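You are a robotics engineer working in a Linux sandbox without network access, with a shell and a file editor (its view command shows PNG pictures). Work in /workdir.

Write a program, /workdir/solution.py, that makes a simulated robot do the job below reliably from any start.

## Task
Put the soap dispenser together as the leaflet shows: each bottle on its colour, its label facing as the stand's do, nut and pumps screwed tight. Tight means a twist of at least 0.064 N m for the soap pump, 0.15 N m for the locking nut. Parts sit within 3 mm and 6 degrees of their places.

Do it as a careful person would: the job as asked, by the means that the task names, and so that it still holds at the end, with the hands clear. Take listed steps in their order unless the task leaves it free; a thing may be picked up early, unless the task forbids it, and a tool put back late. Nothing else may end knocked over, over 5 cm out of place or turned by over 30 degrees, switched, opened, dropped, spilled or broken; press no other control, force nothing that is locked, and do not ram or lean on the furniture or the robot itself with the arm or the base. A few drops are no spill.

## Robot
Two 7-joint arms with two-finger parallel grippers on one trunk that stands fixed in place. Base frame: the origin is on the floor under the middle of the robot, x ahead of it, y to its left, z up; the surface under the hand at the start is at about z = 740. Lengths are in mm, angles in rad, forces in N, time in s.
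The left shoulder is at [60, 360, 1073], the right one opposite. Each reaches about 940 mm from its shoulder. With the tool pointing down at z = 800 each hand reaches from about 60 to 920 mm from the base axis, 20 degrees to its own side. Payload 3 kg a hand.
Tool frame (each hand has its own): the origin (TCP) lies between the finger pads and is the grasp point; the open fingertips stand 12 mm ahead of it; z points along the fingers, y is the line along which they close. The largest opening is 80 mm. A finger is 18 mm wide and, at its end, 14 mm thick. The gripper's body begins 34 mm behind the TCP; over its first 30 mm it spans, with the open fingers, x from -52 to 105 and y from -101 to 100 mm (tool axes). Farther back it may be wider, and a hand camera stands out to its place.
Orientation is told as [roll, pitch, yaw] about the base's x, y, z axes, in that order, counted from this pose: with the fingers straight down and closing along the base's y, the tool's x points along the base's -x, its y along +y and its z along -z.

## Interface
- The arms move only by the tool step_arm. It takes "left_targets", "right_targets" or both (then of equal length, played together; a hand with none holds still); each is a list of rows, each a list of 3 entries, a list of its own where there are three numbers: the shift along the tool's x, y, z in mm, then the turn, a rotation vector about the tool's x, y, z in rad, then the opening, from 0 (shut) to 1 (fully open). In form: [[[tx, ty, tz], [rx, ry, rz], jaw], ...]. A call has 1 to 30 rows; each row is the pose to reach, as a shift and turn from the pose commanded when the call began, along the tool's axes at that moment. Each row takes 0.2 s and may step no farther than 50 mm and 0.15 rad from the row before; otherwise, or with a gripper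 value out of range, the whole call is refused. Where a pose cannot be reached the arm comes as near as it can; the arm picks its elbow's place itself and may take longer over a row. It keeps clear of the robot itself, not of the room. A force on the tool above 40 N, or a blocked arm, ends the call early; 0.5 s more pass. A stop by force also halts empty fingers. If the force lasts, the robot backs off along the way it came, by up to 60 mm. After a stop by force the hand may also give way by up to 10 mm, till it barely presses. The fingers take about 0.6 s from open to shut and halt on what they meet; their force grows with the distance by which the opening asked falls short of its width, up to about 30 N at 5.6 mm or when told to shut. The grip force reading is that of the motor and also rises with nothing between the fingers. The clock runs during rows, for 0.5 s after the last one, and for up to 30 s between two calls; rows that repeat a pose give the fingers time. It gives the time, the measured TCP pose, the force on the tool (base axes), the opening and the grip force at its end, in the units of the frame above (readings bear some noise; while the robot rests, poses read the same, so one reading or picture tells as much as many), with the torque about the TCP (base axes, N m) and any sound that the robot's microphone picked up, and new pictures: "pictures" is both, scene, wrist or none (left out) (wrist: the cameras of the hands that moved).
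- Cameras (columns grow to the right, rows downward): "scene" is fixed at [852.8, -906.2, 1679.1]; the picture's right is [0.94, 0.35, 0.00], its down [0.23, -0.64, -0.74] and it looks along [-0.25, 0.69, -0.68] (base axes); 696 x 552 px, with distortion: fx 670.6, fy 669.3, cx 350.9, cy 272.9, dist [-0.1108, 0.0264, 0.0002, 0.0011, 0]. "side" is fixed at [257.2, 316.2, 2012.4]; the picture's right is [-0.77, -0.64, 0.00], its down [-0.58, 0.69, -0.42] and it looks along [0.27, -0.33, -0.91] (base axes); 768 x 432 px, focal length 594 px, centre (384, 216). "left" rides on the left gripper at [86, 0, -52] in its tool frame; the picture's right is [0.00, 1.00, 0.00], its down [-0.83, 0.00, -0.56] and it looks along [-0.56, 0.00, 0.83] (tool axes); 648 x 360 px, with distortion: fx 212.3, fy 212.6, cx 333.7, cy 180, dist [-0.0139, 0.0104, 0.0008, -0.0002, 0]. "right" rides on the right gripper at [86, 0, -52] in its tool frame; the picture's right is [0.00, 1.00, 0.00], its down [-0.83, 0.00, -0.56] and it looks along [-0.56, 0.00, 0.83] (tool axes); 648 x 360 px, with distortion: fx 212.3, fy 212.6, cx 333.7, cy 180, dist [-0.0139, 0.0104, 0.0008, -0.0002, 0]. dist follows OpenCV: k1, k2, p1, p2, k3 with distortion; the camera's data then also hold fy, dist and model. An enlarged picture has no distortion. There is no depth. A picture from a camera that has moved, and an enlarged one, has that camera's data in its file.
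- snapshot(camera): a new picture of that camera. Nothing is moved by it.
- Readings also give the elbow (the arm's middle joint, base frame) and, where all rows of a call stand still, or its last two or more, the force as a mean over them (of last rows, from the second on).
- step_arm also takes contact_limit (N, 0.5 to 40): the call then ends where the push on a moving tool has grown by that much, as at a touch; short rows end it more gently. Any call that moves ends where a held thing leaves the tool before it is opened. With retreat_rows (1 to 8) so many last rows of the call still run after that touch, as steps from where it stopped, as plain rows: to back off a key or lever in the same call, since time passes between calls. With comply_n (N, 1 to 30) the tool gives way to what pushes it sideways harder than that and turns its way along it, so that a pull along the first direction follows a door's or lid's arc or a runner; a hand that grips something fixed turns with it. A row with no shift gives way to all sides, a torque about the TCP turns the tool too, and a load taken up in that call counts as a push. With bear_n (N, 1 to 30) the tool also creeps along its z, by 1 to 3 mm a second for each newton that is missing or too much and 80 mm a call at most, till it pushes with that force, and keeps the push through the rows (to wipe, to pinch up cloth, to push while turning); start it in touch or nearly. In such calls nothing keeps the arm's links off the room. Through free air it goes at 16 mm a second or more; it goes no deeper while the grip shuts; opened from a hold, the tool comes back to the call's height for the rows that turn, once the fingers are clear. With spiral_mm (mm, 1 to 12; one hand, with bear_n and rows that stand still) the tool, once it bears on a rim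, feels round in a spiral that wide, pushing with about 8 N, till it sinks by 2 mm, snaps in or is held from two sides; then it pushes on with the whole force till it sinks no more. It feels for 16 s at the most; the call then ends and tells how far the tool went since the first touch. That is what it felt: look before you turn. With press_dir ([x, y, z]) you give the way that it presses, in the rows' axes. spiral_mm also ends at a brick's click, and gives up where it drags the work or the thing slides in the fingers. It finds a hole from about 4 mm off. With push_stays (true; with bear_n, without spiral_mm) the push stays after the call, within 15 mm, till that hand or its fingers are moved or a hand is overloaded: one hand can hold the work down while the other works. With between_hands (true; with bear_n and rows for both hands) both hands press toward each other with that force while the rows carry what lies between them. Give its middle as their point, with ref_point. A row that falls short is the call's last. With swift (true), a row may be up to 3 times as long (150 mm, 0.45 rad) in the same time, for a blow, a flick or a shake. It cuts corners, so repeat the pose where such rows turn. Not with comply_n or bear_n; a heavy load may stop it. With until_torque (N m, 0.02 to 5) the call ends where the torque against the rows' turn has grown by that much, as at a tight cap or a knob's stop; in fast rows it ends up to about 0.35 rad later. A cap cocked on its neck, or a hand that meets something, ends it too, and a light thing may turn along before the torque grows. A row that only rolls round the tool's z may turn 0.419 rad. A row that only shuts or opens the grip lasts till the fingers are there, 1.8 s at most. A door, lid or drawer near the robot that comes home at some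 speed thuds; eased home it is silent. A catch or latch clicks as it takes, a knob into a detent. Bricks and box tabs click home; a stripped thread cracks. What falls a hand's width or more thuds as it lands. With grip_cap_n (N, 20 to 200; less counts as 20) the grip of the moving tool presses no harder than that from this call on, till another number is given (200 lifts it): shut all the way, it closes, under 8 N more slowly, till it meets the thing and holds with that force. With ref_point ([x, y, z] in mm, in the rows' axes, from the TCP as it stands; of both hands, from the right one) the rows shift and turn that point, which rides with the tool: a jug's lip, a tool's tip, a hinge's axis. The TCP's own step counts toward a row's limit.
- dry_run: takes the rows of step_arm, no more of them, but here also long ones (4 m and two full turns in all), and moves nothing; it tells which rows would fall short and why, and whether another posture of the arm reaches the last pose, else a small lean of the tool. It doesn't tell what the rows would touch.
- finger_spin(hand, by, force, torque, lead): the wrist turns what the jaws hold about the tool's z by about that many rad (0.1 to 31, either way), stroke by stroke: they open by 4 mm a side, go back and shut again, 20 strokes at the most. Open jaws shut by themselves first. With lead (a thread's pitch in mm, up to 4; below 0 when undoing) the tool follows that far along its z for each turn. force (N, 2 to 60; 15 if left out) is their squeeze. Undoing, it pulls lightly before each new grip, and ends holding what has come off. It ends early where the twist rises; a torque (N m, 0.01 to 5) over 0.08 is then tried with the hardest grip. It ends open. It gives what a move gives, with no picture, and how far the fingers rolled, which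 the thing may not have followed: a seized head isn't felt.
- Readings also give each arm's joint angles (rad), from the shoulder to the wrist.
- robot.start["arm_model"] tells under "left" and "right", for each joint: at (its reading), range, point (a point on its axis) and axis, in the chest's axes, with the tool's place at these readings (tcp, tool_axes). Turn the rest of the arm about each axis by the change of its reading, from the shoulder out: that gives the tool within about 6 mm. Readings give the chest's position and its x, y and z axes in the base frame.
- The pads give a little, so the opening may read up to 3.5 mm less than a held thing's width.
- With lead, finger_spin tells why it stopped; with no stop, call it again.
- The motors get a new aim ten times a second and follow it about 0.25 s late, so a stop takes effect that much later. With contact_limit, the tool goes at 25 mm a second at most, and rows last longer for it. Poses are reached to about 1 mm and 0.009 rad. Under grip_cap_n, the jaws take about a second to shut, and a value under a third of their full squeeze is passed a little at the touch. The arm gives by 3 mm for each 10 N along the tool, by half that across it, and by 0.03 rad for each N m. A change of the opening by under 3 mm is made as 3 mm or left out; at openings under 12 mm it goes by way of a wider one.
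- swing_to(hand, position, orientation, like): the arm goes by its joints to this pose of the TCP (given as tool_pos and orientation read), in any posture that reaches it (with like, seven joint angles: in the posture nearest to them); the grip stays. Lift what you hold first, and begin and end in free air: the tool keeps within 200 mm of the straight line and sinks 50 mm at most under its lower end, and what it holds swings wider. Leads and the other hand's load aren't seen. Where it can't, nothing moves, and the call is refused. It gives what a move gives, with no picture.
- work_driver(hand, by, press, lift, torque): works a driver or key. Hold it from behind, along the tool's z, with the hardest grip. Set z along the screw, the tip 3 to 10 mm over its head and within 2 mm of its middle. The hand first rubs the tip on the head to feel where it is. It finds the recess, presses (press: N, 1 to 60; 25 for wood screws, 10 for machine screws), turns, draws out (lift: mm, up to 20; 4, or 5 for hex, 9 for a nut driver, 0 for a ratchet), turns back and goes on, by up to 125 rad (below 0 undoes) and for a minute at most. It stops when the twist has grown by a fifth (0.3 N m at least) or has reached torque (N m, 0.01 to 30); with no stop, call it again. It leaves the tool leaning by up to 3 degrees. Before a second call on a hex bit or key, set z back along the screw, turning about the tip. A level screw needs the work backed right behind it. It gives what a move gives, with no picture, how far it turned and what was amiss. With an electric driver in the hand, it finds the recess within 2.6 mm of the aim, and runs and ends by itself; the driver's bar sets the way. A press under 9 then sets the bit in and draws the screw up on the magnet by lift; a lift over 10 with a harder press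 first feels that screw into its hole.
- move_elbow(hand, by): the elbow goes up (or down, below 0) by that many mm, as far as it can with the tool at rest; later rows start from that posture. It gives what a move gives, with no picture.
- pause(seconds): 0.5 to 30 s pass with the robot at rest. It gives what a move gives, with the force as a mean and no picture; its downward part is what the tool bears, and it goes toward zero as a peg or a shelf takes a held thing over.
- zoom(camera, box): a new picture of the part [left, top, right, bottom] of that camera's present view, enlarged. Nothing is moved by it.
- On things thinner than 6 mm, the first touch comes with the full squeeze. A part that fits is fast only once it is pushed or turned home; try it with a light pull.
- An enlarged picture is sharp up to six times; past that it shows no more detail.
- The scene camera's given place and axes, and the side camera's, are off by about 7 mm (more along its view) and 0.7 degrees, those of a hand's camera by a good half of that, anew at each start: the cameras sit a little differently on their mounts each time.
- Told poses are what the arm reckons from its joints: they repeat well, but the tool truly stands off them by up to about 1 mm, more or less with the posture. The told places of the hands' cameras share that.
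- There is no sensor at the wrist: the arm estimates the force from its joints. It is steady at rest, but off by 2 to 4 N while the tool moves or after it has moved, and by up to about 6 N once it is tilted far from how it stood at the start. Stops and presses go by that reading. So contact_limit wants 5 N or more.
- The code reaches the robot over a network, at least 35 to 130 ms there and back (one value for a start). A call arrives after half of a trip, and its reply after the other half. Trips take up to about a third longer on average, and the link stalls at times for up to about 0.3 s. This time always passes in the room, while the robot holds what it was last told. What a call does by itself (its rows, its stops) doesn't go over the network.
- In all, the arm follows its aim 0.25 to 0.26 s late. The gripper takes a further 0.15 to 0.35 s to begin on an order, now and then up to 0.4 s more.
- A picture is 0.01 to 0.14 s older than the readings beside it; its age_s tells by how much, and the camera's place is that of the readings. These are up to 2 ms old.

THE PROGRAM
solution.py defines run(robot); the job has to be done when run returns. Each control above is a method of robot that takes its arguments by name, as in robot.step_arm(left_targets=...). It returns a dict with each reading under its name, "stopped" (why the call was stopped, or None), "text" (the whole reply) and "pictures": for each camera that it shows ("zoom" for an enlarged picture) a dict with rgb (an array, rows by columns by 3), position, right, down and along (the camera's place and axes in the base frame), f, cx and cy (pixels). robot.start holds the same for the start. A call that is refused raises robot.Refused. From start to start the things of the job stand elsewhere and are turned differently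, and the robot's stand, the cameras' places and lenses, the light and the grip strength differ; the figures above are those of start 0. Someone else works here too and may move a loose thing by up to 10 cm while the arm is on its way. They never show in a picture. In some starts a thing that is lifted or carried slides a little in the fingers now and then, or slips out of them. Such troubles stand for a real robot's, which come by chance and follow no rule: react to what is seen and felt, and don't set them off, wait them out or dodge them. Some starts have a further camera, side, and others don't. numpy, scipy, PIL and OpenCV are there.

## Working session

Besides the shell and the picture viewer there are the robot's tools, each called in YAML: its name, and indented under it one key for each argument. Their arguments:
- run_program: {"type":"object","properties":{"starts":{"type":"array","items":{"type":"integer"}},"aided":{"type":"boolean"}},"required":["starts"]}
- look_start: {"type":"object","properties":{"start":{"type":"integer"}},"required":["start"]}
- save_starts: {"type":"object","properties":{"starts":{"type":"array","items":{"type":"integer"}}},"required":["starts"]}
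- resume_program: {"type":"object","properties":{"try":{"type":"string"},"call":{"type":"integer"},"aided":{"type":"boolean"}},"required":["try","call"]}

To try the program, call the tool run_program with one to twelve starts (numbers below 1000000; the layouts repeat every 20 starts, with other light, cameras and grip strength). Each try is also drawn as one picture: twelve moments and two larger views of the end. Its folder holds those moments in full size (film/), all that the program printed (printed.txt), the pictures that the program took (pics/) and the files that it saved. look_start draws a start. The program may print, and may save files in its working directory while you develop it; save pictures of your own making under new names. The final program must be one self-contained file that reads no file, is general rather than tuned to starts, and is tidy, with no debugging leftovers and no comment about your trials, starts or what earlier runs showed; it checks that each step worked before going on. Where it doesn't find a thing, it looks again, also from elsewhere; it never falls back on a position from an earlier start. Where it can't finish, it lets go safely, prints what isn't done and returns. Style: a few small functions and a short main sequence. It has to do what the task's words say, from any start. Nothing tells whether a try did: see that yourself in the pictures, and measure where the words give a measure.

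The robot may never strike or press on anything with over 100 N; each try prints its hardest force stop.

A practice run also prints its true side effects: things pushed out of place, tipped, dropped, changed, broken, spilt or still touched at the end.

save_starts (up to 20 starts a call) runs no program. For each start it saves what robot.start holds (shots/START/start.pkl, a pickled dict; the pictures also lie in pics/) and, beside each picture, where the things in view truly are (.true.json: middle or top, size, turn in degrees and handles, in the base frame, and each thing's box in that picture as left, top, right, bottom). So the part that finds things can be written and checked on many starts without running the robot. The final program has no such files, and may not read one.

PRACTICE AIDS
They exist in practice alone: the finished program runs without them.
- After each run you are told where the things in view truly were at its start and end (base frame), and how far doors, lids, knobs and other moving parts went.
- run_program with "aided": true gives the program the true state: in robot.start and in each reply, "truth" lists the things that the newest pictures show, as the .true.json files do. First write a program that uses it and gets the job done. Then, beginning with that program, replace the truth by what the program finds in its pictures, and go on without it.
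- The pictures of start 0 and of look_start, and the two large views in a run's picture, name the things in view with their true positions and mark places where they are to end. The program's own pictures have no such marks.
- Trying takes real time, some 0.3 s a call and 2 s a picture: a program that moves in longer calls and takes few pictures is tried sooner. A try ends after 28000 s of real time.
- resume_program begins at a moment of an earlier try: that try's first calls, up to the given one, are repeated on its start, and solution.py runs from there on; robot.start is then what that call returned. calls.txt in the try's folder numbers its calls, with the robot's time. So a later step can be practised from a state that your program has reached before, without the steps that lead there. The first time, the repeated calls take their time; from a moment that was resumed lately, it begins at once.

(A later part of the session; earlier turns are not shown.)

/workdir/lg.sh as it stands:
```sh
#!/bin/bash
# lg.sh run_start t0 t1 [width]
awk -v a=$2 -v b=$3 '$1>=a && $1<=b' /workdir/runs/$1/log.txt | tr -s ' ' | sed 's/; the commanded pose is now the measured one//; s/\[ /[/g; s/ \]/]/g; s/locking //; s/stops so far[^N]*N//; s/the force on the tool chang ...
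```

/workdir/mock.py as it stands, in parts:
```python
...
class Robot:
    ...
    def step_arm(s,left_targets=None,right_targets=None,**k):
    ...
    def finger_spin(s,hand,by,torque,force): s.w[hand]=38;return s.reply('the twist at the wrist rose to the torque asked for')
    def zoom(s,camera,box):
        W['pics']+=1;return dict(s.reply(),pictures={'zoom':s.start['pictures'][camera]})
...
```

View /workdir/runs/031_start62/film.png

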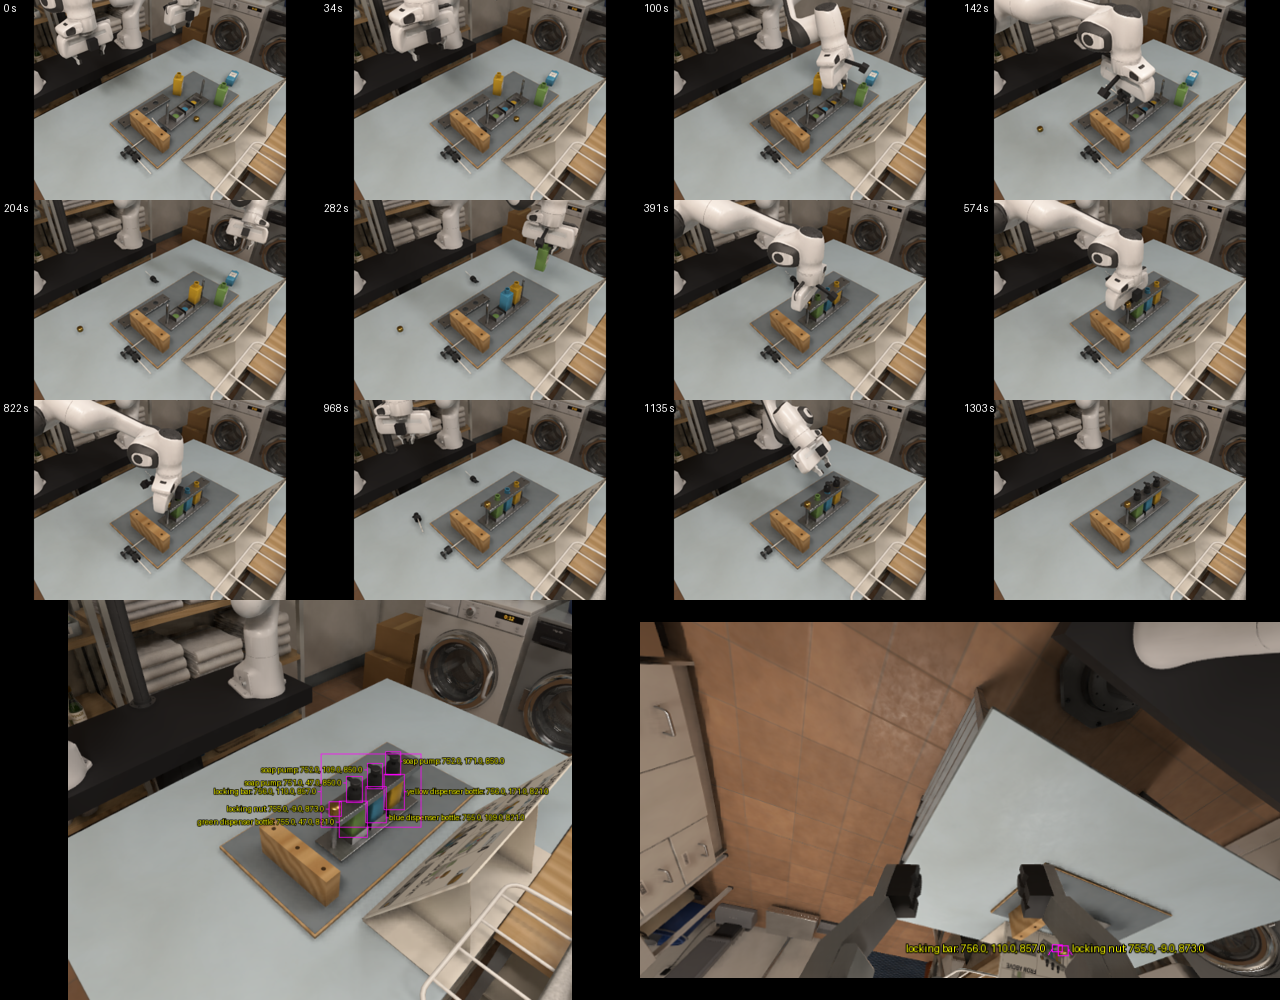

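```bash
cd /workdir && ./lg.sh 031_start62 345 926 230 | cut -c1-260
```

```text
346 . 252 r swing 0 [514.6 -290.5 947.] e [-0.3 0.2 -0.] F [-2. 0.8 4.] Tz 0.01 w 33.0 g0 j7 -2.9
346 refit close_in nut v [110] share 0.65 [514.4 -290.4 749.] tilt0 yaw-49 d[-0.5 0.4 -0.] r[-0. 0. 0.3] 
350 . 254 r step_ 15 [514.3 -290. 801.5] e [-0.1 0.4 0.] F [0.5 2.2 2.] Tz 0.05 w 33.0 g0 j7 -2.8
350 refit close_in nut v [110, 111] share 0.62 [514.5 -290.3 748.4] tilt0 yaw-48 d[0.1 0.1 -0.5] r[0. -0. 0.5] 
351 . 256 r step_ 1 [514.4 -290.3 801.6] e [-0.1 -0. 0.1] F [0.3 2.2 2.] Tz 0.06 w 33.0 g0 j7 -2.8
353 . 257 r step_ 10 contact_limit [514.7 -290.4 756.] e [0.2 -0.1 0.1] F [0.3 0.6 4.3] Tz 0.01 w 33.0 g0 j7 -2.7
354 . 258 r step_ 1 [514.7 -290.5 755.8] e [0.2 -0.2 -0.1] F [0.4 0.9 4.8] Tz 0.03 w 24.4 g29 j7 -2.7
356 . 259 r step_ 3 [514.2 -290.5 800.9] e [-0.3 -0.2 -0.] F [-0.8 1. -0.3] Tz -0.05 w 24.4 g29 j7 -2.7
357 . 260 r step_ 5 [514.1 -290.1 949.8] e [-0.4 0.2 -0.3] F [0.2 1.2 0.9] Tz 0.09 w 24.4 g29 j7 -2.9
361 . 261 r swing 0 [756.5 -8.4 949.6] e [0.2 -0.1 -0.5] F [-2. 0.7 1.2] Tz 0.07 w 24.4 g29 j7 -2.3
361 inhand nut v 112 share 0.66 0.66 [-0.8 -0.2 0.8 0.1 0. 0.] kept [756.3 -8.3 942.] tilt0 yaw-60 
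361 refit check_stand stand v [113] share 0.71 [755.5 110.4 761.6] tilt0 yaw-0 d[-0.1 0.6 0.] r[-0. -0. -0.2] 
362 . 264 r step_ 2 [755.8 -7.8 930.6] e [0.1 -0.1 -0.1] F [-0.1 1.5 2.1] Tz 0.07 w 24.4 g29 j7 -2.3
362 inhand nut v 114 share 0.65 0.65 [-1.2 -0.1 0.6 0.1 0. 0.] kept [755.6 -7.7 923.] tilt0 yaw-60 
362 refit check_stand stand v [115] share 0.7 [755.6 110.4 761.6] tilt0 yaw-0 d[0. -0. -0.] r[0. 0. 0.] 
364 . 267 r step_ 1 [755.8 -7.8 930.8] e [0.1 -0.1 0.1] F [-0.1 1.5 1.6] Tz 0.08 w 24.4 g29 j7 -2.3
368 . 268 r step_ 14 contact_limit [755.9 -8.7 885.4] e [0.2 -1. 2.2] F [0.7 1. 2.6] Tz -0.03 w 24.1 g29 j7 -2.3 stopped in row 14 (right hand): TOUCH; the commanded pose now lies on the row's line, as far along as the tool got
369 . 269 r step_ 1 [755.1 -7.9 885.3] e [-0.8 0.8 -0.1] F [0.4 0.7 2.1] Tz 0.01 w 33.2 g0 j7 -2.3
370 . 270 r step_ 4 [755.8 -7.7 915.5] e [-0.2 1. 0.1] F [-1.2 0.5 2.3] Tz -0.01 w 33.2 g0 j7 -2.3
371 . 271 r step_ 1 [755.4 -7.9 934.7] e [-0.6 0.8 -0.7] F [-1.3 1.3 0.8] Tz 0.04 w 33.2 g0 j7 -2.3
372 . 273 r step_ 1 [755.8 -7.7 946.5] e [-0.2 1. -0.5] F [-1.4 1.8 1.1] Tz 0.02 w 33.2 g0 j7 -2.3
372 refit withdraw nut v [116, 117] share 0.65 [755.4 -8.3 877.8] tilt0 yaw-59 d[-0.3 0.3 -0.] r[-0. -0.1 1.6] 
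372 orient [755.4 -8.3 877.8] tilt0 yaw-59 sure 0.42
372 refit check_stand stand v [118] share 0.72 [755.4 110.6 761.6] tilt0 yaw-0 d[-0.2 0.2 -0.] r[0. 0. -0.] 
374 . 276 r step_ 1 [755.7 -7.6 946.7] e [-0.3 1.1 -0.3] F [-1.4 1.8 1.2] Tz 0.01 w 38.2 g0 j7 -2.3
376 . 277 r swing 0 [755.4 -8.6 947.1] e [0. -0.3 0.1] F [0.8 2. 0.9] Tz 0.03 w 38.2 g0 j7 -3.2
376 refit close_in nut v [119] share 0.62 [755.5 -7.8 877.9] tilt0 yaw-58 d[0.1 0.4 0.1] r[0. 0. 0.7] 
377 . 279 r step_ 2 [755.8 -7.8 928.9] e [0.3 0. 0.2] F [-1.1 0.9 2.9] Tz 0.02 w 38.2 g0 j7 -3.2
377 refit close_in nut v [119, 120] share 0.61 [755.6 -7.7 877.9] tilt0 yaw-56 d[0.2 0.2 0.] r[-0. -0. 1.9] 
379 . 281 r step_ 1 [755.7 -7.4 929.3] e [0.1 0.3 0.6] F [-0.5 0.5 2.9] Tz -0.02 w 38.2 g0 j7 -3.2
381 . 282 r step_ 9 contact_limit [755.8 -7.4 883.5] e [0.2 0.3 -0.2] F [-1.2 -0.1 2.3] Tz 0.11 w 38.2 g0 j7 -3.2
382 . 283 r step_ 1 [755.8 -7.6 883.5] e [0.2 0.1 -0.2] F [-1.5 -0.3 2.5] Tz 0.11 w 23.9 g29 j7 -3.2
386 . 284 r step_ 13 until_torque [755. -7.9 882.9] e [-0.6 -0.2 -0.] F [-5. -4.1 2.3] Tz 0.1 w 23.7 g29 j7 1.6
391 . 285 r step_ 14 [755.4 -7.9 883.4] e [-0.2 -0.2 0.5] F [-0.6 1.8 1.3] Tz 0.08 w 23.7 g29 j7 -2.9
394 . 286 r step_ 12 until_torque [755. -7.9 882.6] e [-0.6 -0.2 0.4] F [-3.5 -1.7 1.7] Tz -0.08 w 23.7 g29 j7 1.6
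400 . 287 r step_ 14 [756.1 -8. 881.9] e [0.5 -0.3 -0.3] F [0.1 0.3 2.4] Tz -0.05 w 23.5 g29 j7 -2.9
405 . 288 r step_ 12 until_torque [755.2 -7.5 881.3] e [-0.4 0.2 -0.1] F [-4.9 -2.1 1.4] Tz 0.13 w 23.5 g29 j7 1.6
410 . 289 r step_ 14 [755.5 -7.9 880.8] e [-0.1 -0.2 -0.6] F [0. 0.2 1.7] Tz 0.04 w 23.3 g29 j7 -2.9
413 . 290 r step_ 12 until_torque [755.5 -8.2 880.] e [-0.1 -0.5 -0.7] F [-4.8 -3.1 0.6] Tz -0.05 w 23.3 g29 j7 1.6
418 . 291 r step_ 14 [755.8 -7.9 880.7] e [0.2 -0.2 0.] F [-1.2 0.7 1.] Tz -0.05 w 23.5 g29 j7 -2.9
423 . 292 r step_ 12 until_torque [755. -7.9 879.9] e [-0.6 -0.2 -0.] F [1.2 0.8 0.8] Tz 0.0 w 23.5 g29 j7 1.6
427 . 293 r step_ 14 [755.4 -8.1 879.3] e [-0.2 -0.4 -0.6] F [0.1 1.3 0.4] Tz 0.05 w 23.3 g29 j7 -2.9
430 . 294 r step_ 12 until_torque [755.3 -8.2 878.4] e [-0.3 -0.5 -0.8] F [-1.6 -0.6 1.3] Tz -0.05 w 23.3 g29 j7 1.6
435 . 295 r step_ 14 [755.8 -7.8 879.4] e [0.2 -0.1 0.2] F [-0.5 -0.4 1.] Tz 0.04 w 23.5 g28 j7 -2.9
438 . 296 r step_ 12 until_torque [755.2 -7.9 878.5] e [-0.4 -0.2 0.1] F [1.4 0.1 1.4] Tz 0.0 w 23.5 g29 j7 1.6
442 . 297 r step_ 14 [756.2 -7.7 878.5] e [0.6 -0. 0.1] F [0.1 1.2 1.8] Tz -0.06 w 23.5 g29 j7 -2.9
446 . 298 r step_ 11 until_torque [754.9 -7.4 877.9] e [-0.7 0.3 0.] F [-4.6 -2.1 -0.2] Tz 0.02 w 23.5 g29 j7 1.1
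448 . 299 r step_ 1 [754.8 -7.2 878.] e [-0.8 0.5 0.1] F [-0.2 0.9 -0.3] Tz 0.01 w 34.4 g0 j7 1.1
450 . 300 r step_ 5 [755.8 -8. 878.1] e [0.2 -0.3 0.2] F [-0.9 2.8 2.3] Tz -0.1 w 34.4 g0 j7 -0.7
450 . 301 r step_ 1 [755.6 -7.8 877.8] e [-0. -0.1 -0.1] F [-0.7 2.7 2.1] Tz -0.04 w 34.4 g0 j7 -0.7
471 . 302 r finge 0 [755.2 -8. 878.3] e [0. 0. 0.] F [-0.2 0.7 0.9] Tz 0.14 w 38.4 g0 j7 -0.6 fingers rolled: 3.142 strokes: 3
472 . 303 r step_ 1 [755.8 -7.4 878.3] e [0.2 0.3 0.4] F [0.2 0.2 1.6] Tz 0.17 w 38.4 g0 j7 -0.6
492 . 304 r finge 0 [755.2 -8. 878.5] e [0. 0. 0.] F [-2.3 1.8 1.6] Tz 0.08 w 38.2 g0 j7 -0.6 fingers rolled: 3.142 strokes: 3
492 . 305 r step_ 1 [755.8 -7.5 876.9] e [0.2 0.2 -1.] F [-2.9 1.2 1.9] Tz 0.1 w 38.2 g0 j7 -0.6
512 . 306 r finge 0 [754.9 -6.7 878.3] e [0. 0. 0.] F [0.8 1. 1.1] Tz 0.02 w 38.2 g0 j7 -0.6 fingers rolled: 3.142 strokes: 3
513 . 307 r step_ 1 [755.9 -7.9 877.3] e [0.3 -0.2 -0.6] F [0.5 1.2 1.8] Tz 0.06 w 38.2 g0 j7 -0.6
544 . 308 r finge 0 [754.7 -8.5 877.7] e [0. 0. 0.] F [0.6 1.3 0.9] Tz -0.03 w 38.0 g0 j7 0.4 fingers rolled: 3.142 strokes: 4
545 . 309 r step_ 1 [755.1 -7.5 877.8] e [-0.5 0.2 -0.1] F [0.4 1.5 0.4] Tz -0.04 w 38.0 g0 j7 0.4
574 . 310 r finge 0 [755. -8.4 877.7] e [0. 0. 0.] F [-2.2 1.2 1.7] Tz 0.02 w 38.0 g0 j7 0.4 fingers rolled: 3.142 strokes: 4
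574 TIGHTEN False
576 . 311 r step_ 1 [755. -8.4 877.7] e [0. 0. 0.] F [-1.8 1.3 1.7] Tz 0.05 w 23.9 g29 j7 0.4
577 . 312 r step_ 1 [755.1 -8.4 877.7] e [0.1 0. 0.] F [-2.2 1.3 1.7] Tz 0.02 w 34.0 g0 j7 0.4
578 . 313 r step_ 3 [755.4 -8.8 878.2] e [0.4 -0.4 0.5] F [-1.2 1.4 -0.1] Tz -0.08 w 34.0 g0 j7 -0.7
579 . 314 r step_ 1 [755.3 -8.5 878.4] e [0.3 -0.1 0.5] F [-1.1 1.4 -0.2] Tz -0.07 w 34.0 g0 j7 -0.7
599 . 315 r finge 0 [755.1 -8.3 878.5] e [0. 0. 0.] F [-0.7 1.6 1.7] Tz 0.08 w 37.8 g0 j7 -0.7 fingers rolled: 3.142 strokes: 3
600 . 316 r step_ 1 [755.2 -8.3 877.4] e [0.2 0.1 -0.5] F [-0.3 2.2 2.2] Tz 0.1 w 37.8 g0 j7 -0.7
621 . 317 r finge 0 [755.1 -8.6 877.9] e [0. 0. 0.] F [-0.2 1.5 -0.5] Tz 0.07 w 37.8 g0 j7 -0.7 fingers rolled: 3.142 strokes: 3
622 . 318 r step_ 1 [755.1 -8.6 877.9] e [0.1 -0.2 0.] F [-0.2 1.5 -0.5] Tz 0.06 w 37.8 g0 j7 -0.7
642 . 319 r finge 0 [755.4 -7.9 877.9] e [0. 0. 0.] F [-1.5 1.3 1.] Tz 0.08 w 37.6 g0 j7 -0.7 fingers rolled: 3.142 strokes: 3
642 . 320 r step_ 1 [754.6 -8.4 878.] e [-0.4 0. 0.1] F [-0.8 1.4 1.4] Tz 0.09 w 37.6 g0 j7 -0.7
662 . 321 r finge 0 [755.1 -8. 878.5] e [0. 0. 0.] F [-0.2 1.1 1.8] Tz 0.05 w 37.6 g0 j7 -0.7 fingers rolled: 3.142 strokes: 3
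663 . 322 r step_ 1 [755.1 -8.1 877.5] e [0.1 0.3 -0.4] F [-0.3 0.9 2.1] Tz 0.09 w 37.6 g0 j7 -0.7
683 . 323 r finge 0 [755.1 -8.3 878.] e [0. 0. 0.] F [0.1 0.8 1.2] Tz 0.0 w 37.6 g0 j7 -0.7 fingers rolled: 3.142 strokes: 3
683 TIGHTEN False
684 . 324 r step_ 1 [755.1 -8.3 877.9] e [0. 0. -0.1] F [-0.9 0.4 1.7] Tz 0.05 w 23.5 g29 j7 -0.7
685 . 325 r step_ 7 until_torque [755. -8.6 877.9] e [-0.1 -0.3 0.] F [-1.4 -0.8 1.7] Tz 0.19 w 23.9 g29 j7 -0.7 stopped in row 2 (right hand): the torque grew by the amount asked
688 . 326 r step_ 7 until_torque [755.1 -8.6 877.7] e [0.1 -0. -0.2] F [-0.6 2.6 1.5] Tz 0.05 w 23.9 g28 j7 0.9 stopped in row 6 (right hand): the torque grew by the amount asked
692 . 327 r step_ 14 [754.8 -8.4 878.2] e [-0.3 0.2 0.5] F [-3.4 1.8 0.1] Tz 0.07 w 23.9 g29 j7 -3.6
693 . 328 r step_ 14 until_torque [754.6 -8.8 878.1] e [-0.5 -0.2 0.4] F [-0.2 2. 1.2] Tz 0.12 w 24.4 g29 j7 -3.5 stopped in row 2 (right hand): the torque grew by the amount asked
695 . 329 r step_ 14 until_torque [755.1 -8.4 878.] e [0.5 0.4 0.1] F [1.1 3. 0.3] Tz 0.18 w 24.4 g29 j7 -2.1 stopped in row 6 (right hand): the torque grew by the amount asked
696 . 330 r step_ 10 until_torque [754.9 -8.3 877.9] e [-0.2 0.1 0.] F [0.8 0.2 1.2] Tz 0.09 w 23.7 g30 j7 -1.4 stopped in row 4 (right hand): the torque grew by the amount asked
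698 . 331 r step_ 8 until_torque [755.1 -8. 878.] e [0.2 0.3 0.1] F [-0.9 0.6 0.3] Tz 0.1 w 23.5 g29 j7 -0.7 stopped in row 3 (right hand): the torque grew by the amount asked
699 . 332 r step_ 7 until_torque [755.1 -8.2 878.1] e [-0. -0.2 0.2] F [1. 3.2 0.4] Tz 0.06 w 23.9 g28 j7 -0.6 stopped in row 2 (right hand): the torque grew by the amount asked
700 . 333 r step_ 6 until_torque [755.3 -8.4 877.9] e [0.2 -0.2 0.] F [-1.3 1.6 0.2] Tz 0.15 w 23.7 g28 j7 0.1 stopped in row 3 (right hand): the torque grew by the amount asked
703 . 334 r step_ 5 until_torque [754.7 -9.2 878.] e [-0.6 -0.8 0.1] F [-1.1 0.8 0.4] Tz 0.21 w 24.4 g29 j7 1.7
707 . 335 r step_ 14 [755.3 -8.4 877.7] e [-0. -0. -0.2] F [0.8 3.5 0.] Tz 0.13 w 24.4 g29 j7 -2.7
711 . 336 r step_ 12 until_torque [755.3 -8.5 877.8] e [-0. -0.1 -0.1] F [0.4 0.6 0.9] Tz 0.03 w 23.9 g29 j7 0.1 stopped in row 10 (right hand): the torque grew by the amount asked
712 . 337 r step_ 5 until_torque [754.9 -8.9 877.8] e [-0.4 -0.4 0.] F [-0.8 3. 0.4] Tz 0.14 w 23.7 g29 j7 0.8 stopped in row 4 (right hand): the torque grew by the amount asked
714 . 338 r step_ 3 until_torque [755.2 -9.2 878.1] e [0.3 -0.3 0.3] F [0. 0.1 1.3] Tz 0.14 w 23.3 g29 j7 1.4 stopped in row 3 (right hand): the torque grew by the amount asked
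719 . 339 r step_ 14 [754.8 -8.3 877.4] e [-0.4 0.9 -0.7] F [-1. 2.8 1.6] Tz 0.22 w 22.9 g30 j7 -3.0
720 . 340 r step_ 12 until_torque [755.1 -8.2 877.] e [-0.1 1. -0.9] F [0.1 5.3 2.3] Tz -0.08 w 23.3 g29 j7 -3.0 stopped in row 2 (right hand): the torque grew by the amount asked
721 . 341 r step_ 12 until_torque [755.4 -8.2 877.8] e [0.3 0. 0.8] F [-0.6 1.9 1.2] Tz -0.03 w 23.3 g29 j7 -2.9 stopped in row 2 (right hand): the torque grew by the amount asked
722 . 342 r step_ 1 [755.4 -8.2 877.] e [0. 0. -0.8] F [-0.6 0.8 0.2] Tz 0.11 w 34.0 g0 j7 -2.9
722 . 343 r step_ 1 [755.3 -8.1 876.9] e [-0.1 0.1 -0.9] F [-0.5 0.7 0.2] Tz 0.12 w 34.0 g0 j7 -2.9
723 . 344 r step_ 1 [755.3 -8.1 877.] e [-0.1 0.1 -0.9] F [-0.6 0.7 0.2] Tz 0.12 w 34.0 g0 j7 -2.9
736 . 345 r finge 0 [755.1 -8.3 877.2] e [0. 0. 0.] F [0.1 0.8 0.3] Tz 0.12 w 35.9 g0 j7 -2.9 fingers rolled: 0.017 strokes: 2 stopped: the twist at the wrist rose to the torque asked for
737 . 346 r step_ 1 [754.7 -8.4 878.] e [-0.7 -0.2 0.1] F [-0.1 0.7 -0.2] Tz 0.1 w 35.9 g0 j7 -2.9
758 . 347 r finge 0 [755.1 -8.6 877.6] e [0. 0. 0.] F [-1.3 1.1 1.9] Tz 0.08 w 36.3 g0 j7 0.1 fingers rolled: 3.142 strokes: 3
758 . 348 r step_ 1 [755.1 -8.6 877.6] e [-0.3 -0.4 -0.3] F [-1.3 1. 2.] Tz 0.08 w 36.3 g0 j7 0.1
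779 . 349 r finge 0 [754.5 -8.2 878.9] e [0. 0. 0.] F [-1. 2.7 1.8] Tz 0.06 w 36.3 g0 j7 0.1 fingers rolled: 3.142 strokes: 3
780 . 350 r step_ 1 [755.3 -9. 878.] e [-0.1 -0.8 0.1] F [-1.5 2.6 2.1] Tz 0.03 w 36.3 g0 j7 0.1
800 . 351 r finge 0 [755.3 -7.8 878.7] e [0. 0. 0.] F [-0.7 1.8 0.7] Tz 0.08 w 36.3 g0 j7 0.1 fingers rolled: 3.142 strokes: 3
801 . 352 r step_ 1 [754.9 -7.8 877.7] e [-0.5 0.4 -0.2] F [-0.4 2.1 1.] Tz 0.11 w 36.3 g0 j7 0.1
822 . 353 r finge 0 [755.3 -8.5 877.9] e [0. 0. 0.] F [-0.6 2.9 2.1] Tz 0.03 w 36.5 g0 j7 0.1 fingers rolled: 3.142 strokes: 3
822 TIGHTEN False
823 . 354 r step_ 1 [755.4 -8.6 877.9] e [0.1 -0.1 0.] F [0.1 2.9 2.1] Tz 0.02 w 23.3 g29 j7 0.1
825 . 355 r step_ 1 [755.4 -8.6 878.] e [0.1 -0.1 0.1] F [-0.4 3.2 2.1] Tz 0.05 w 34.4 g0 j7 0.1
826 . 356 r step_ 3 [755.5 -8.7 878.3] e [0.2 -0.2 0.4] F [-1.3 2. 1.5] Tz 0.07 w 34.4 g0 j7 -0.7
827 . 357 r step_ 1 [755.4 -8.6 878.3] e [0.1 -0.1 0.4] F [-1.2 2.4 1.6] Tz 0.08 w 34.4 g0 j7 -0.7
847 . 358 r finge 0 [754.9 -8.2 878.7] e [0. 0. 0.] F [-0.9 0.5 1.9] Tz 0.13 w 37.8 g0 j7 -0.7 fingers rolled: 3.142 strokes: 3
848 . 359 r step_ 1 [754.9 -8.1 877.1] e [-0.4 0.4 -0.8] F [-1. 0.7 2.6] Tz 0.15 w 37.8 g0 j7 -0.7
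869 . 360 r finge 0 [754.2 -8.7 877.8] e [0. 0. 0.] F [-0.6 1.7 1.] Tz 0.09 w 37.8 g0 j7 -0.7 fingers rolled: 3.142 strokes: 3
870 . 361 r step_ 1 [755.1 -7.9 877.7] e [-0.2 0.6 -0.2] F [-1. 1.3 0.9] Tz 0.1 w 37.8 g0 j7 -0.7
892 . 362 r finge 0 [754.8 -8.6 878.4] e [0. 0. 0.] F [0.8 0.5 1.3] Tz 0.08 w 37.8 g0 j7 -0.7 fingers rolled: 3.142 strokes: 3
893 . 363 r step_ 1 [754.8 -8.5 877.2] e [-0.5 -0. -0.7] F [0.5 1.1 1.6] Tz 0.1 w 37.8 g0 j7 -0.7
906 . 364 r finge 0 [754.4 -8.3 877.3] e [0. 0. 0.] F [-1.9 0.1 0.] Tz 0.02 w 38.0 g0 j7 -0.6 fingers rolled: 0.192 strokes: 2 stopped: the twist at the wrist rose to the torque asked for
907 . 365 r step_ 1 [755.1 -9. 877.2] e [-0.2 -0.5 -0.7] F [-2.5 0.4 0.3] Tz -0.02 w 38.0 g0 j7 -0.6
919 . 366 r finge 0 [754.8 -8.7 876.9] e [0. 0. 0.] F [-1.8 2.3 1.4] Tz 0.07 w 35.9 g0 j7 -0.5 fingers rolled: 0.017 strokes: 2 stopped: the twist at the wrist rose to the torque asked for
919 TIGHTEN True
921 . 367 r step_ 6 [755.6 -8.9 876.2] e [0.8 -0.2 -0.7] F [-0.9 -0.1 2.5] Tz 0.08 w 35.9 g0 j7 -2.8
923 . 368 r step_ 1 [755.4 -8.8 876.5] e [0.6 -0.1 -0.4] F [-1.1 0.2 2.6] Tz 0.1 w 39.1 g0 j7 -2.8
924 . 369 r step_ 4 [755.2 -8.8 906.3] e [0.4 -0. -0.6] F [-0.1 1.8 1.3] Tz 0.0 w 39.1 g0 j7 -2.8
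925 . 370 r step_ 1 [755.2 -9.3 926.8] e [0.4 -0.5 -0.1] F [0.7 1.8 0.8] Tz 0.13 w 39.1 g0 j7 -2.8
926 . 372 r step_ 1 [755.1 -8.6 946.8] e [0.3 0.2 -0.3] F [-0.5 0.9 1.1] Tz 0.14 w 39.1 g0 j7 -2.8
926 refit withdraw nut v [121, 122] share 0.55 [755. -8.9 872.1] tilt0 yaw2 d[-0.3 -1.5 0.] r[0. 0. 2.4] 
926 orient [755. -8.9 872.1] tilt0 yaw2 sure 0.83
926 screwed nut True 
926 INSTALL nut True
926 plan pump fit 24 cpu 0.2 None
926 plan pump stage 39 cpu 0.4 right w13 tilt1>0 off[0. 0. 0. 0. 0. 0.] cost 15.9 to [514.7 -210. 755.] tilt90 yaw-93
```

```bash
cd /workdir && grep -n "finger_spin" runs/031_start62/calls.txt | head -3; sed -n 298,304p runs/031_start62/calls.txt | cut -c1-160; cat > solution.py <<'E'
import numpy as np
def run(robot):
    def yaw():
        r = robot.zoom(camera='right', box=[250,100,420,300])
        return [(t['centre'][2], t['yaw']) for t in r['truth'] if 'nut' in t['name']]
    def loosen():
        robot.step_arm(right_targets=[[[0,0,0],[0,0,0],0]])
        robot.step_arm(right_targets=[[[0,0,0],[0,0,-.4],0],[[0,0,0],[0,0,-.785],0]])
        robot.step_arm(right_targets=[[[0,0,0],[0,0,0],.45],[[0,0,0],[0,0,.4],.45]])
    print('start', yaw())
    for force, torque in ((60,.35),(60,.3),(60,.25),(60,.2),(30,.35),(20,.35),(15,.35)):
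        o = ''
        for k in range(3):
            r = robot.finger_spin(hand='right', by=2, force=force, torque=torque)
            o += f" | {r.get('fingers rolled')} s{r.get('strokes')} {(r['stopped'] or '-')[-22:]} {yaw()} j{r['right_joint angles'][6]:.1f}"
        loosen()
        print(force, torque, o, 'loose', yaw())
E
```

```text
302:302 470.8 s finger_spin
304:304 491.6 s finger_spin
306:306 512.3 s finger_spin
298 446.3 s step_arm
299 447.8 s step_arm
300 449.5 s step_arm
301 450.4 s step_arm
302 470.8 s finger_spin
303 471.6 s step_arm
304 491.6 s finger_spin
```

resume_program:
  try: "031_start62"
  call: 301
  aided: true

```text
start 62: the program ran to its end; ended at 939 s after 71 calls; force stops 0; side effects: none; picture: runs/032_start62/film.png
truly, at the start (base frame, mm): yellow dispenser bottle middle [647.0, 180.0, 811.0], turned 117.0 degrees; blue dispenser bottle middle [776.0, 494.0, 761.0], turned 11.0 degrees; green dispenser bottle middle [837.0, 266.0, 811.0], turned 103.0 degrees; locking bar middle [631.0, -21.0, 758.0], turned -92.0 degrees; soap pump middle [748.0, -182.0, 753.0], turned -1.0 degrees; soap pump middle [750.0, -46.0, 764.0], turned 77.0 degrees; soap pump middle [819.0, -207.0, 753.0], turned -93.0 degrees; locking nut middle [827.0, 103.0, 759.0], turned -127.0 degrees; dispenser stand middle [755.0, 110.0, 813.0], turned -90.0 degrees; dispenser work board middle [725.0, 110.0, 784.0], turned -90.0 degrees
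truly, at the end (base frame, mm): yellow dispenser bottle middle [755.0, 171.0, 821.0], turned -90.0 degrees; blue dispenser bottle middle [756.0, 109.0, 821.0], turned -90.0 degrees; green dispenser bottle middle [756.0, 48.0, 821.0], turned -90.0 degrees; locking bar middle [756.0, 110.0, 857.0], turned -90.0 degrees; soap pump middle [747.0, -182.0, 753.0], turned -1.0 degrees; soap pump middle [451.0, 180.0, 753.0], turned 78.0 degrees; soap pump middle [819.0, -207.0, 753.0], turned -93.0 degrees; locking nut middle [755.0, -9.0, 873.0], turned -161.0 degrees; dispenser work board middle [725.0, 110.0, 784.0], turned -90.0 degrees; dispenser stand middle [755.0, 109.0, 813.0], turned -90.0 degrees; soap dispenser leaflet middle [1004.0, 120.0, 873.0], turned -90.0 degrees
start [(873.0, 159.0)]
60 0.35  | 2.007 s2 - [(873.0, 150.0)] j1.3 | 2.007 s3 - [(873.0, 150.0)] j1.2 | 2.007 s3 - [(873.0, 150.0)] j1.1 loose [(873.0, 157.0)]
60 0.3  | 2.007 s2 - [(873.0, 151.0)] j1.6 | 2.007 s3 - [(873.0, 150.0)] j1.9 | 2.007 s4 - [(873.0, 150.0)] j0.9 loose [(873.0, 172.0)]
60 0.25  | 1.03 s2 o the torque asked for [(873.0, 153.0)] j0.7 | 2.007 s4 - [(873.0, 151.0)] j1.6 | 0.035 s2 o the torque asked for [(873.0, 151.0)] j0.7 loose [(873.0, -178.0)]
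60 0.2  | 0.384 s2 o the torque asked for [(873.0, 155.0)] j0.8 | 0.262 s2 o the torque asked for [(873.0, 162.0)] j1.1 | 0.035 s2 o the torque asked for [(873.0, 157.0)] j1.3 loose [(873.0, -159.0)]
30 0.35  | 2.007 s3 - [(873.0, 152.0)] j0.8 | 2.007 s2 - [(873.0, 151.0)] j1.7 | 2.007 s2 - [(873.0, 150.0)] j1.6 loose [(873.0, 176.0)]
20 0.35  | 2.007 s3 - [(873.0, 155.0)] j1.1 | 2.007 s3 - [(873.0, 155.0)] j1.0 | 2.007 s3 - [(873.0, 155.0)] j0.9 loose [(873.0, -178.0)]
15 0.35  | 2.007 s2 - [(873.0, 155.0)] j1.4 | 2.007 s2 - [(873.0, 155.0)] j1.3 | 2.007 s3 - [(873.0, 155.0)] j1.2 loose [(873.0, -161.0)]
```

```bash
cd /workdir; ./lg.sh 031_start56 267 305 200 | cut -c1-210; echo; ./lg.sh 031_start64 596 640 200 | cut -c1-250
```

```text
267 . 215 l swing 0 [641.5 -51.5 967.4] e [-0.2 -0.2 -0.4] F [0. 0.2 1.8] Tz 0.16 w 51.1 g0 j7 0.6
267 orient [754.6 -51.2 811.9] tilt0 yaw1 sure 0.69
267 INSTALL green True
267 plan bar fit 2 cpu 0.3 left w52 tilt0>0 off[-0. -9. -0. 0. 0. 0.] cost 8.4 to [767.9 11.3 864.5] tilt0 yaw0
268 . 217 l step_ 1 [641.7 -51.4 967.3] e [-0. -0.1 -0.5] F [0.1 0.2 1.7] Tz 0.16 w 78.8 g0 j7 0.6
272 . 218 l swing 0 [626. 9.7 947.3] e [0. -0.4 0.1] F [-0.4 -0.5 0.2] Tz 0.17 w 78.8 g0 j7 -1.0
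272 refit close_in bar v [101] share 0.81 [648.5 10.6 765.8] tilt0 yaw0 d[0.6 0.4 0.1] r[0. -0.2 -0.] 
275 . 220 l step_ 14 [626.7 10.1 811.5] e [0.2 -0.5 0.2] F [-0.9 1.5 1.8] Tz 0.19 w 78.8 g0 j7 -1.0
275 refit close_in bar v [101, 102] share 0.76 [648.5 10.6 766.2] tilt0 yaw0 d[0. 0.1 0.4] r[-0. 0. 0.] 
276 . 222 l step_ 1 [626.4 10.3 811.1] e [-0.1 -0.3 -0.2] F [-0.9 1.5 1.9] Tz 0.19 w 78.8 g0 j7 -1.0
279 . 223 l step_ 9 contact_limit [627.1 10.3 777.8] e [0.6 -0.3 11.1] F [-0.4 0.8 1.2] Tz -0.01 w 78.8 g0 j7 -1.0 stopped in row 9 (left hand): TOUCH; the commanded pose now lies on the row's line, a
279 MISHAP the hand met something on its way to the bar
279 . 224 l step_ 1 [626. 10.9 778.] e [-1.1 0.6 0.2] F [-0.2 0.7 0.] Tz -0.02 w 78.8 g0 j7 -1.0
280 . 225 l step_ 1 [626.1 10.9 778.] e [-1. 0.6 0.2] F [-0.3 0.7 0.3] Tz 0.0 w 78.8 g0 j7 -1.0
281 . 226 l step_ 3 [626.7 10.7 822.9] e [-0.4 0.4 0.1] F [-1.3 1.7 0.1] Tz 0.14 w 78.8 g0 j7 -1.0
283 . 227 l step_ 5 [626.1 11.3 947.3] e [-1. 1. 0.2] F [0.7 1. 0.8] Tz 0.03 w 78.8 g0 j7 -1.0
283 SEARCH bar
287 . 228 l swing 0 [570. -70.8 1066.4] e [-0. -0.3 -0.1] F [-1.4 1. 0.1] Tz 0.06 w 78.8 g0 j7 1.5
290 . 231 l swing 0 [547. 59.6 1066.9] e [0.2 0. 0.4] F [-1.6 -0.5 1.4] Tz 0.1 w 78.8 g0 j7 0.1
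293 . 234 l swing 0 [662.6 122.9 1066.4] e [-0.3 0.3 -0.1] F [-2.5 0.3 0.8] Tz 0.13 w 78.8 g0 j7 -1.3
295 . 237 l swing 0 [759.5 32. 1066.9] e [0.1 -0.3 0.4] F [-1.9 2.6 1.] Tz 0.12 w 78.8 g0 j7 -2.5
298 . 240 l swing 0 [674.7 -34.8 1066.6] e [0.1 0.6 0.1] F [-0.7 1.1 1.1] Tz 0.09 w 78.8 g0 j7 -3.4
298 spot bar True 0.65 [663.8 65.5 765.8] tilt0 yaw0 cpu 4.0
298 orient [663.8 65.5 765.8] tilt0 yaw0 sure 1.00
298 plan bar fit 2 cpu 0.2 left w52 tilt0>0 off[-0. -9. -0. 0. 0. 0.] cost 16.4 to [767.9 11.3 864.5] tilt0 yaw0
303 . 243 l step_ 1 [674.6 -35. 1066.4] e [-0. 0.4 -0.1] F [-1.3 1.3 1.1] Tz 0.05 w 78.8 g0 j7 -3.4

596 . 419 r step_ 1 [657.5 -43. 991.3] e [-0.4 -0.2 -0.3] F [-1.7 -1.4 -0.8] Tz 0.0 w 27.7 g22 j7 -2.0
603 . 420 r step_ 30 contact_limit [658.8 -44.7 900.7] e [0.9 -1.9 16.6] F [0.4 -1.9 1.] Tz 0.05 w 27.7 g22 j7 -2.1 stopped in row 28 (right hand): TOUCH; the commanded pose now lies on the row's line
603 inhand pump v 160 share 0.44 0.47 [2.4 -1.1 -0.1 -0.1 3. 0.3] kept [657.1 -41.5 897.1] tilt0 yaw15 
603 refit check_stand stand v [161] share 0.64 [657.1 -41.2 761.6] tilt0 yaw1 d[1. -1.6 -0.] r[0. 0. 0.3] 
615 . 423 r step_ 3 spiral_mm [658.3 -52.8 894.1] e [-0.5 -8.1 -6.6] F [0.2 -0.4 8.9] Tz 0.0 w 27.7 g22 j7 -2.2 the right tool went since the first touch: [-1.1, -8.2, -3.7]
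615 MISHAP the pump doesn't go in
616 . 424 r step_ 1 [658.5 -52.6 894.1] e [0.2 0.2 0.] F [0.1 -0.7 8.8] Tz 0.0 w 27.7 g22 j7 -2.2
618 . 425 r step_ 8 [657.4 -52.4 998.6] e [-0.9 0.4 -5.] F [-0.1 -1. -0.5] Tz 0.14 w 27.7 g22 j7 -2.0
619 . 426 r step_ 1 [657.4 -52.7 1023.7] e [-0. -0.3 0.1] F [-1.9 -1.6 1.] Tz -0.01 w 27.7 g22 j7 -2.0
622 . 427 r swing 0 [518.1 -436.4 955.4] e [-0.6 -0.1 0.3] F [0.8 -1.1 1.1] Tz -0.15 w 27.7 g22 j7 -0.4
622 inhand pump v 162 share 0.31 0.46 [-0.9 -0.5 0.9 1. -4. -0.8] UPDATED [516.3 -439.2 950.2] tilt84 yaw-51 
626 . 429 r step_ 13 [518.4 -435.7 805.4] e [0. 0.1 0.5] F [-0.2 0.1 1.1] Tz 0.1 w 27.7 g22 j7 -0.3
626 inhand pump v 163 share 0.41 0.44 [-1.7 0.2 1.1 0.1 -3.8 -0.1] kept [516.2 -438.6 800.4] tilt88 yaw-51 
627 . 431 r step_ 1 [517.9 -436. 804.7] e [-0.5 -0.2 -0.2] F [-0.9 0.1 0.9] Tz 0.16 w 27.7 g22 j7 -0.3
630 . 432 r step_ 15 contact_limit [518.6 -435.8 771.6] e [0.2 -0. 18.7] F [-0.9 0.1 0.8] Tz 0.12 w 27.7 g22 j7 -0.3 stopped in row 12 (right hand): TOUCH; the commanded pose now lies on the row's lin
631 . 433 r step_ 1 [518.6 -435.8 771.5] e [0. 0. -0.1] F [-1.1 0.2 0.6] Tz 0.13 w 36.7 g0 j7 -0.3
632 . 434 r step_ 4 [534.5 -420.6 792.] e [-0.5 0.7 -0.1] F [-0.4 -0.2 -0.3] Tz 0.15 w 36.7 g0 j7 -0.3
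633 . 435 r step_ 1 [534.7 -421. 811.5] e [-0.3 0.3 -0.6] F [-0.2 -1.1 0.9] Tz -0.06 w 36.7 g0 j7 -0.3
635 . 437 r step_ 5 [535.8 -420.7 951.2] e [0.8 0.6 -0.4] F [-0.1 -0.7 0.7] Tz 0.02 w 36.7 g0 j7 -0.4
635 refit withdraw pump v [164, 165] share 0.68 [512.2 -440.3 754.9] tilt89 yaw-53 d[-4.2 -1.5 -11.7] r[-4.3 -1.7 -1.8] 
635 orient [512.2 -440.3 754.9] tilt89 yaw-53 sure 1.00
635 SEARCH stand
638 . 439 r swing 0 [578.5 40.4 1068.3] e [-0. 0.1 -0.2] F [-1.3 -0.1 0.5] Tz 0.06 w 36.7 g0 j7 1.4
```

```bash
cd /workdir && ./lg.sh 031_start67 477 580 200 | grep -v "swing\|step_ 1 " | cut -c1-220 | head -40; echo; ./lg.sh 031_start60 761 880 200 | grep -v " \. " | cut -c1-200; echo;  ./lg.sh 031_start61 792 802 200 | cut -c1-200
```

```text
477 . 325 r step_ 5 [476.1 169.4 947.8] e [-0.9 -0.1 -0.1] F [-1.9 -1.1 0.3] Tz -0.03 w 12.4 g0 j7 -0.9
477 refit withdraw pump v [136, 137] share 0.67 [466.6 233.7 755.5] tilt87 yaw-167 d[1.7 3.1 5.7] r[2.5 1.7 0.4] 
477 orient [466.6 233.7 755.5] tilt87 yaw-166 sure 1.00
477 INSTALL pump False
477 plan pump fit 24 cpu 0.3 left w30 tilt52>35 off[0. 0. 0. 0. 0. 0.] cost 7.6 to [703. 171.9 883.] tilt0 yaw60
487 refit close_in pump v [138] share 0.7 [465.1 231.1 755.] tilt88 yaw-167 d[-1.5 -2.7 -0.5] r[-1.3 -1.3 -0.1] 
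491 . 332 l step_ 15 [464.2 234.7 802.9] e [-0.2 0.1 0.2] F [-0.1 -1.4 1.1] Tz 0.21 w 37.2 g0 j7 0.3
491 refit close_in pump v [138, 139] share 0.6 [465.6 231.1 755.3] tilt88 yaw-167 d[0.4 0. 0.2] r[1.3 -2.8 -0.2] 
494 . 335 l step_ 9 contact_limit [464.7 234.4 757.9] e [0. -0.2 -0.1] F [0. -0.7 1.] Tz 0.12 w 37.2 g0 j7 0.1
496 . 337 l step_ 3 [464.6 234.8 803.2] e [-0.1 0.2 0.2] F [-0.2 -0.5 0.4] Tz -0.03 w 28.8 g31 j7 0.2
498 . 338 l step_ 6 [464.8 235. 954.8] e [0.1 0.4 0.] F [-1. -0.3 -0.5] Tz 0.09 w 28.8 g31 j7 0.7
504 inhand pump v 140 share 0.46 0.64 [1.6 -0.4 2.5 0.2 -1.8 -0.1] UPDATED [702.7 171.6 1017.5] tilt2 yaw60 
504 refit check_stand stand v [141] share 0.77 [703.4 109.1 761.6] tilt0 yaw-0 d[0. -0.8 0.] r[0. 0. -0.6] 
505 . 342 l step_ 3 [703. 173.3 994.1] e [-0.2 -0.3 -0.4] F [-0.4 0.1 0.7] Tz 0.14 w 28.6 g32 j7 -1.5
505 inhand pump v 142 share 0.66 0.66 [-0.6 -0.2 -0.4 -0.1 -0.1 0.1] kept [703.5 170.8 987.6] tilt0 yaw60 
505 refit check_stand stand v [143] share 0.77 [703.4 109. 761.6] tilt0 yaw-0 d[-0. -0.1 -0.] r[-0. -0. 0.] 
509 . 346 l step_ 30 contact_limit [703.5 174.1 974.2] e [0.4 0.6 87.2] F [-1.4 -0.6 2.8] Tz 0.31 w 28.6 g31 j7 -1.6 stopped in row 8 (left hand): TOUCH; the commanded pose now lies on the row's line,
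509 inhand pump v 144 share 0.66 0.66 [0.1 -0.2 -0.6 -0.2 0.1 0.1] kept [704. 171.6 967.7] tilt0 yaw60 
509 refit check_stand stand v [145] share 0.76 [703.4 109.1 761.6] tilt0 yaw-0 d[0.1 0.1 -0.] r[-0. 0. 0.1] 
518 . 349 l step_ 3 spiral_mm [699.4 176.5 956.3] e [-4.1 2.4 -17.9] F [-0.5 -1. 1.4] Tz 0.17 w 28.6 g30 j7 -1.6 the left tool went since the first touch: [-3.9, 2.7, -17.7] stopped in row 3 (left han
518 MISHAP the pump doesn't go in
520 . 351 l step_ 4 [698.9 176.6 1005.4] e [-0.5 0.1 -1.] F [0. 0.2 -1.5] Tz -0.07 w 28.6 g31 j7 -1.5
526 inhand pump v 146 share 0.62 0.62 [-1.3 -0.2 -0.1 0.3 -0.6 -0.3] kept [465.3 231.3 952.4] tilt88 yaw-167 
529 . 355 l step_ 13 [463.2 237.7 802.3] e [-0.6 0.5 -0.8] F [-0.3 -1.1 0.4] Tz 0.13 w 28.6 g31 j7 0.2
529 inhand pump v 147 share 0.61 0.6 [-1.1 0.1 -0.4 0.1 -0.6 -0.1] kept [465. 231.6 799.5] tilt88 yaw-167 
534 . 358 l step_ 15 contact_limit [463.7 237. 759.6] e [-0.1 -0.2 8.5] F [-0.8 -1.3 -0.4] Tz 0.3 w 28.6 g31 j7 0.1 stopped in row 14 (left hand): TOUCH; the commanded pose now lies on the row's line,
536 . 360 l step_ 4 [458.1 260.8 777.4] e [0.3 0.1 0.4] F [-0.6 -1.6 0.3] Tz 0.07 w 37.6 g0 j7 0.1
539 . 363 l step_ 6 [457.8 260.9 951.4] e [-0. 0.2 0.4] F [1.3 -0.4 -0.1] Tz -0.19 w 37.6 g0 j7 0.6
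539 refit withdraw pump v [148, 149] share 0.64 [465.1 228.8 755.6] tilt91 yaw-170 d[-0.4 -2. -1.3] r[-2.1 -4. -0.7] 
539 orient [465.1 228.8 755.6] tilt91 yaw-169 sure 1.00
539 SEARCH stand
553 spot stand True 0.28 [703.9 110.4 762.4] tilt0 yaw0 cpu 7.0
553 orient [703.9 110.4 762.4] tilt0 yaw0 sure 1.00
553 SEARCH pump
580 spot pump True 0.58 [465.6 230.2 755.1] tilt90 yaw-170 cpu 2.4
580 orient [465.6 230.2 755.1] tilt90 yaw-169 sure 1.00
580 plan pump fit 24 cpu 0.2 right w30 tilt15>75 off[0. 0. 0. 0. 0. 0.] cost 10.7 to [704.2 171.8 884.2] tilt0 yaw105

761 refit withdraw pump v [221, 222] share 0.62 [655.1 -41. 876.9] tilt0 yaw-2 d[0.4 0. -0.1] r[-0. 0. -2.1] 
761 orient [655.1 -41. 876.9] tilt0 yaw0 sure 1.00
761 screwed pump True 
761 INSTALL pump True
761 plan pump fit 24 cpu 1.1 right w30 tilt4>0 off[0. 0. 0. 0. 0. 0.] cost 6.5 to [654.3 -103. 883.] tilt0 yaw-45
766 MISHAP the pump isn't where it was
766 refit close_in pump v [223] share 0.2 [663.7 -231.2 838.7] tilt4 yaw-54 d[0. 0. 0.] r[-0. -0. -0.] 
769 SEARCH pump
785 spot pump False -0.03 [663.7 -231.2 838.7] tilt4 yaw-54 cpu 2.6
785 atseat pump False 0.27
830 spot pump False -0.13 [663.7 -231.2 838.7] tilt4 yaw-54 cpu 4.4
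830 MISHAP the pump isn't to be seen
830 SEARCH stand
850 spot stand True 0.2 [654.9 -41.2 761.6] tilt0 yaw-0 cpu 8.3
850 orient [654.9 -41.2 761.6] tilt0 yaw-0 sure 1.00
850 SEARCH pump
876 spot pump True 0.29 [658.2 -190. 822.7] tilt34 yaw-167 cpu 2.6
876 orient [658.2 -190. 822.7] tilt34 yaw-39 sure 1.00
876 plan pump fit 24 cpu 0.4 right w30 tilt21>55 off[0. 0. 0. 0. 0. 0.] cost 8.9 to [654.8 -103.2 883.] tilt0 yaw-45

793 . 539 r step_ 10 contact_limit [513.4 -327.9 758.9] e [0.1 0. 0.] F [-0.6 -1.4 -2.6] Tz 0.0 w 37.8 g0 j7 -0.4
794 . 540 r step_ 1 [513.4 -327.9 758.9] e [0.1 0. 0.] F [-0.5 -1.5 -2.7] Tz 0.02 w 28.8 g31 j7 -0.4
796 . 541 r step_ 3 [512.9 -327.1 804.] e [-0.4 0.8 0.1] F [-0.2 -3.2 -3.2] Tz 0.09 w 28.8 g32 j7 -0.6
798 . 542 r step_ 6 [513.1 -328.2 955.2] e [-0.2 -0.3 -0.5] F [1.7 -2.2 -3.3] Tz -0.06 w 28.8 g31 j7 -1.3
798 MISHAP the right arm refused: it found no way there; nothing moved
798 REFUSED swing_to the right arm refused: it found no way there; nothing moved
798 . 543 r step_ 1 [513.3 -328.3 955.3] e [0. -0.4 -0.4] F [1.5 -2. -3.] Tz -0.06 w 28.8 g31 j7 -1.3
799 . 544 r step_ 1 [513.3 -328.3 955.3] e [0. -0.4 -0.4] F [1.7 -1.9 -3.2] Tz -0.06 w 28.8 g31 j7 -1.3
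800 . 545 r swing 0 [513.3 -328.3 955.3] e [-0. -0.3 -0.4] F [1.6 -2.1 -3.] Tz -0.06 w 28.8 g30 j7 -1.3
800 inhand pump v 206 share 0.6 0.56 [0.1 0.3 0.2 0. -3.3 -0.1] kept [515.1 -329.9 951.5] tilt89 yaw50 
```

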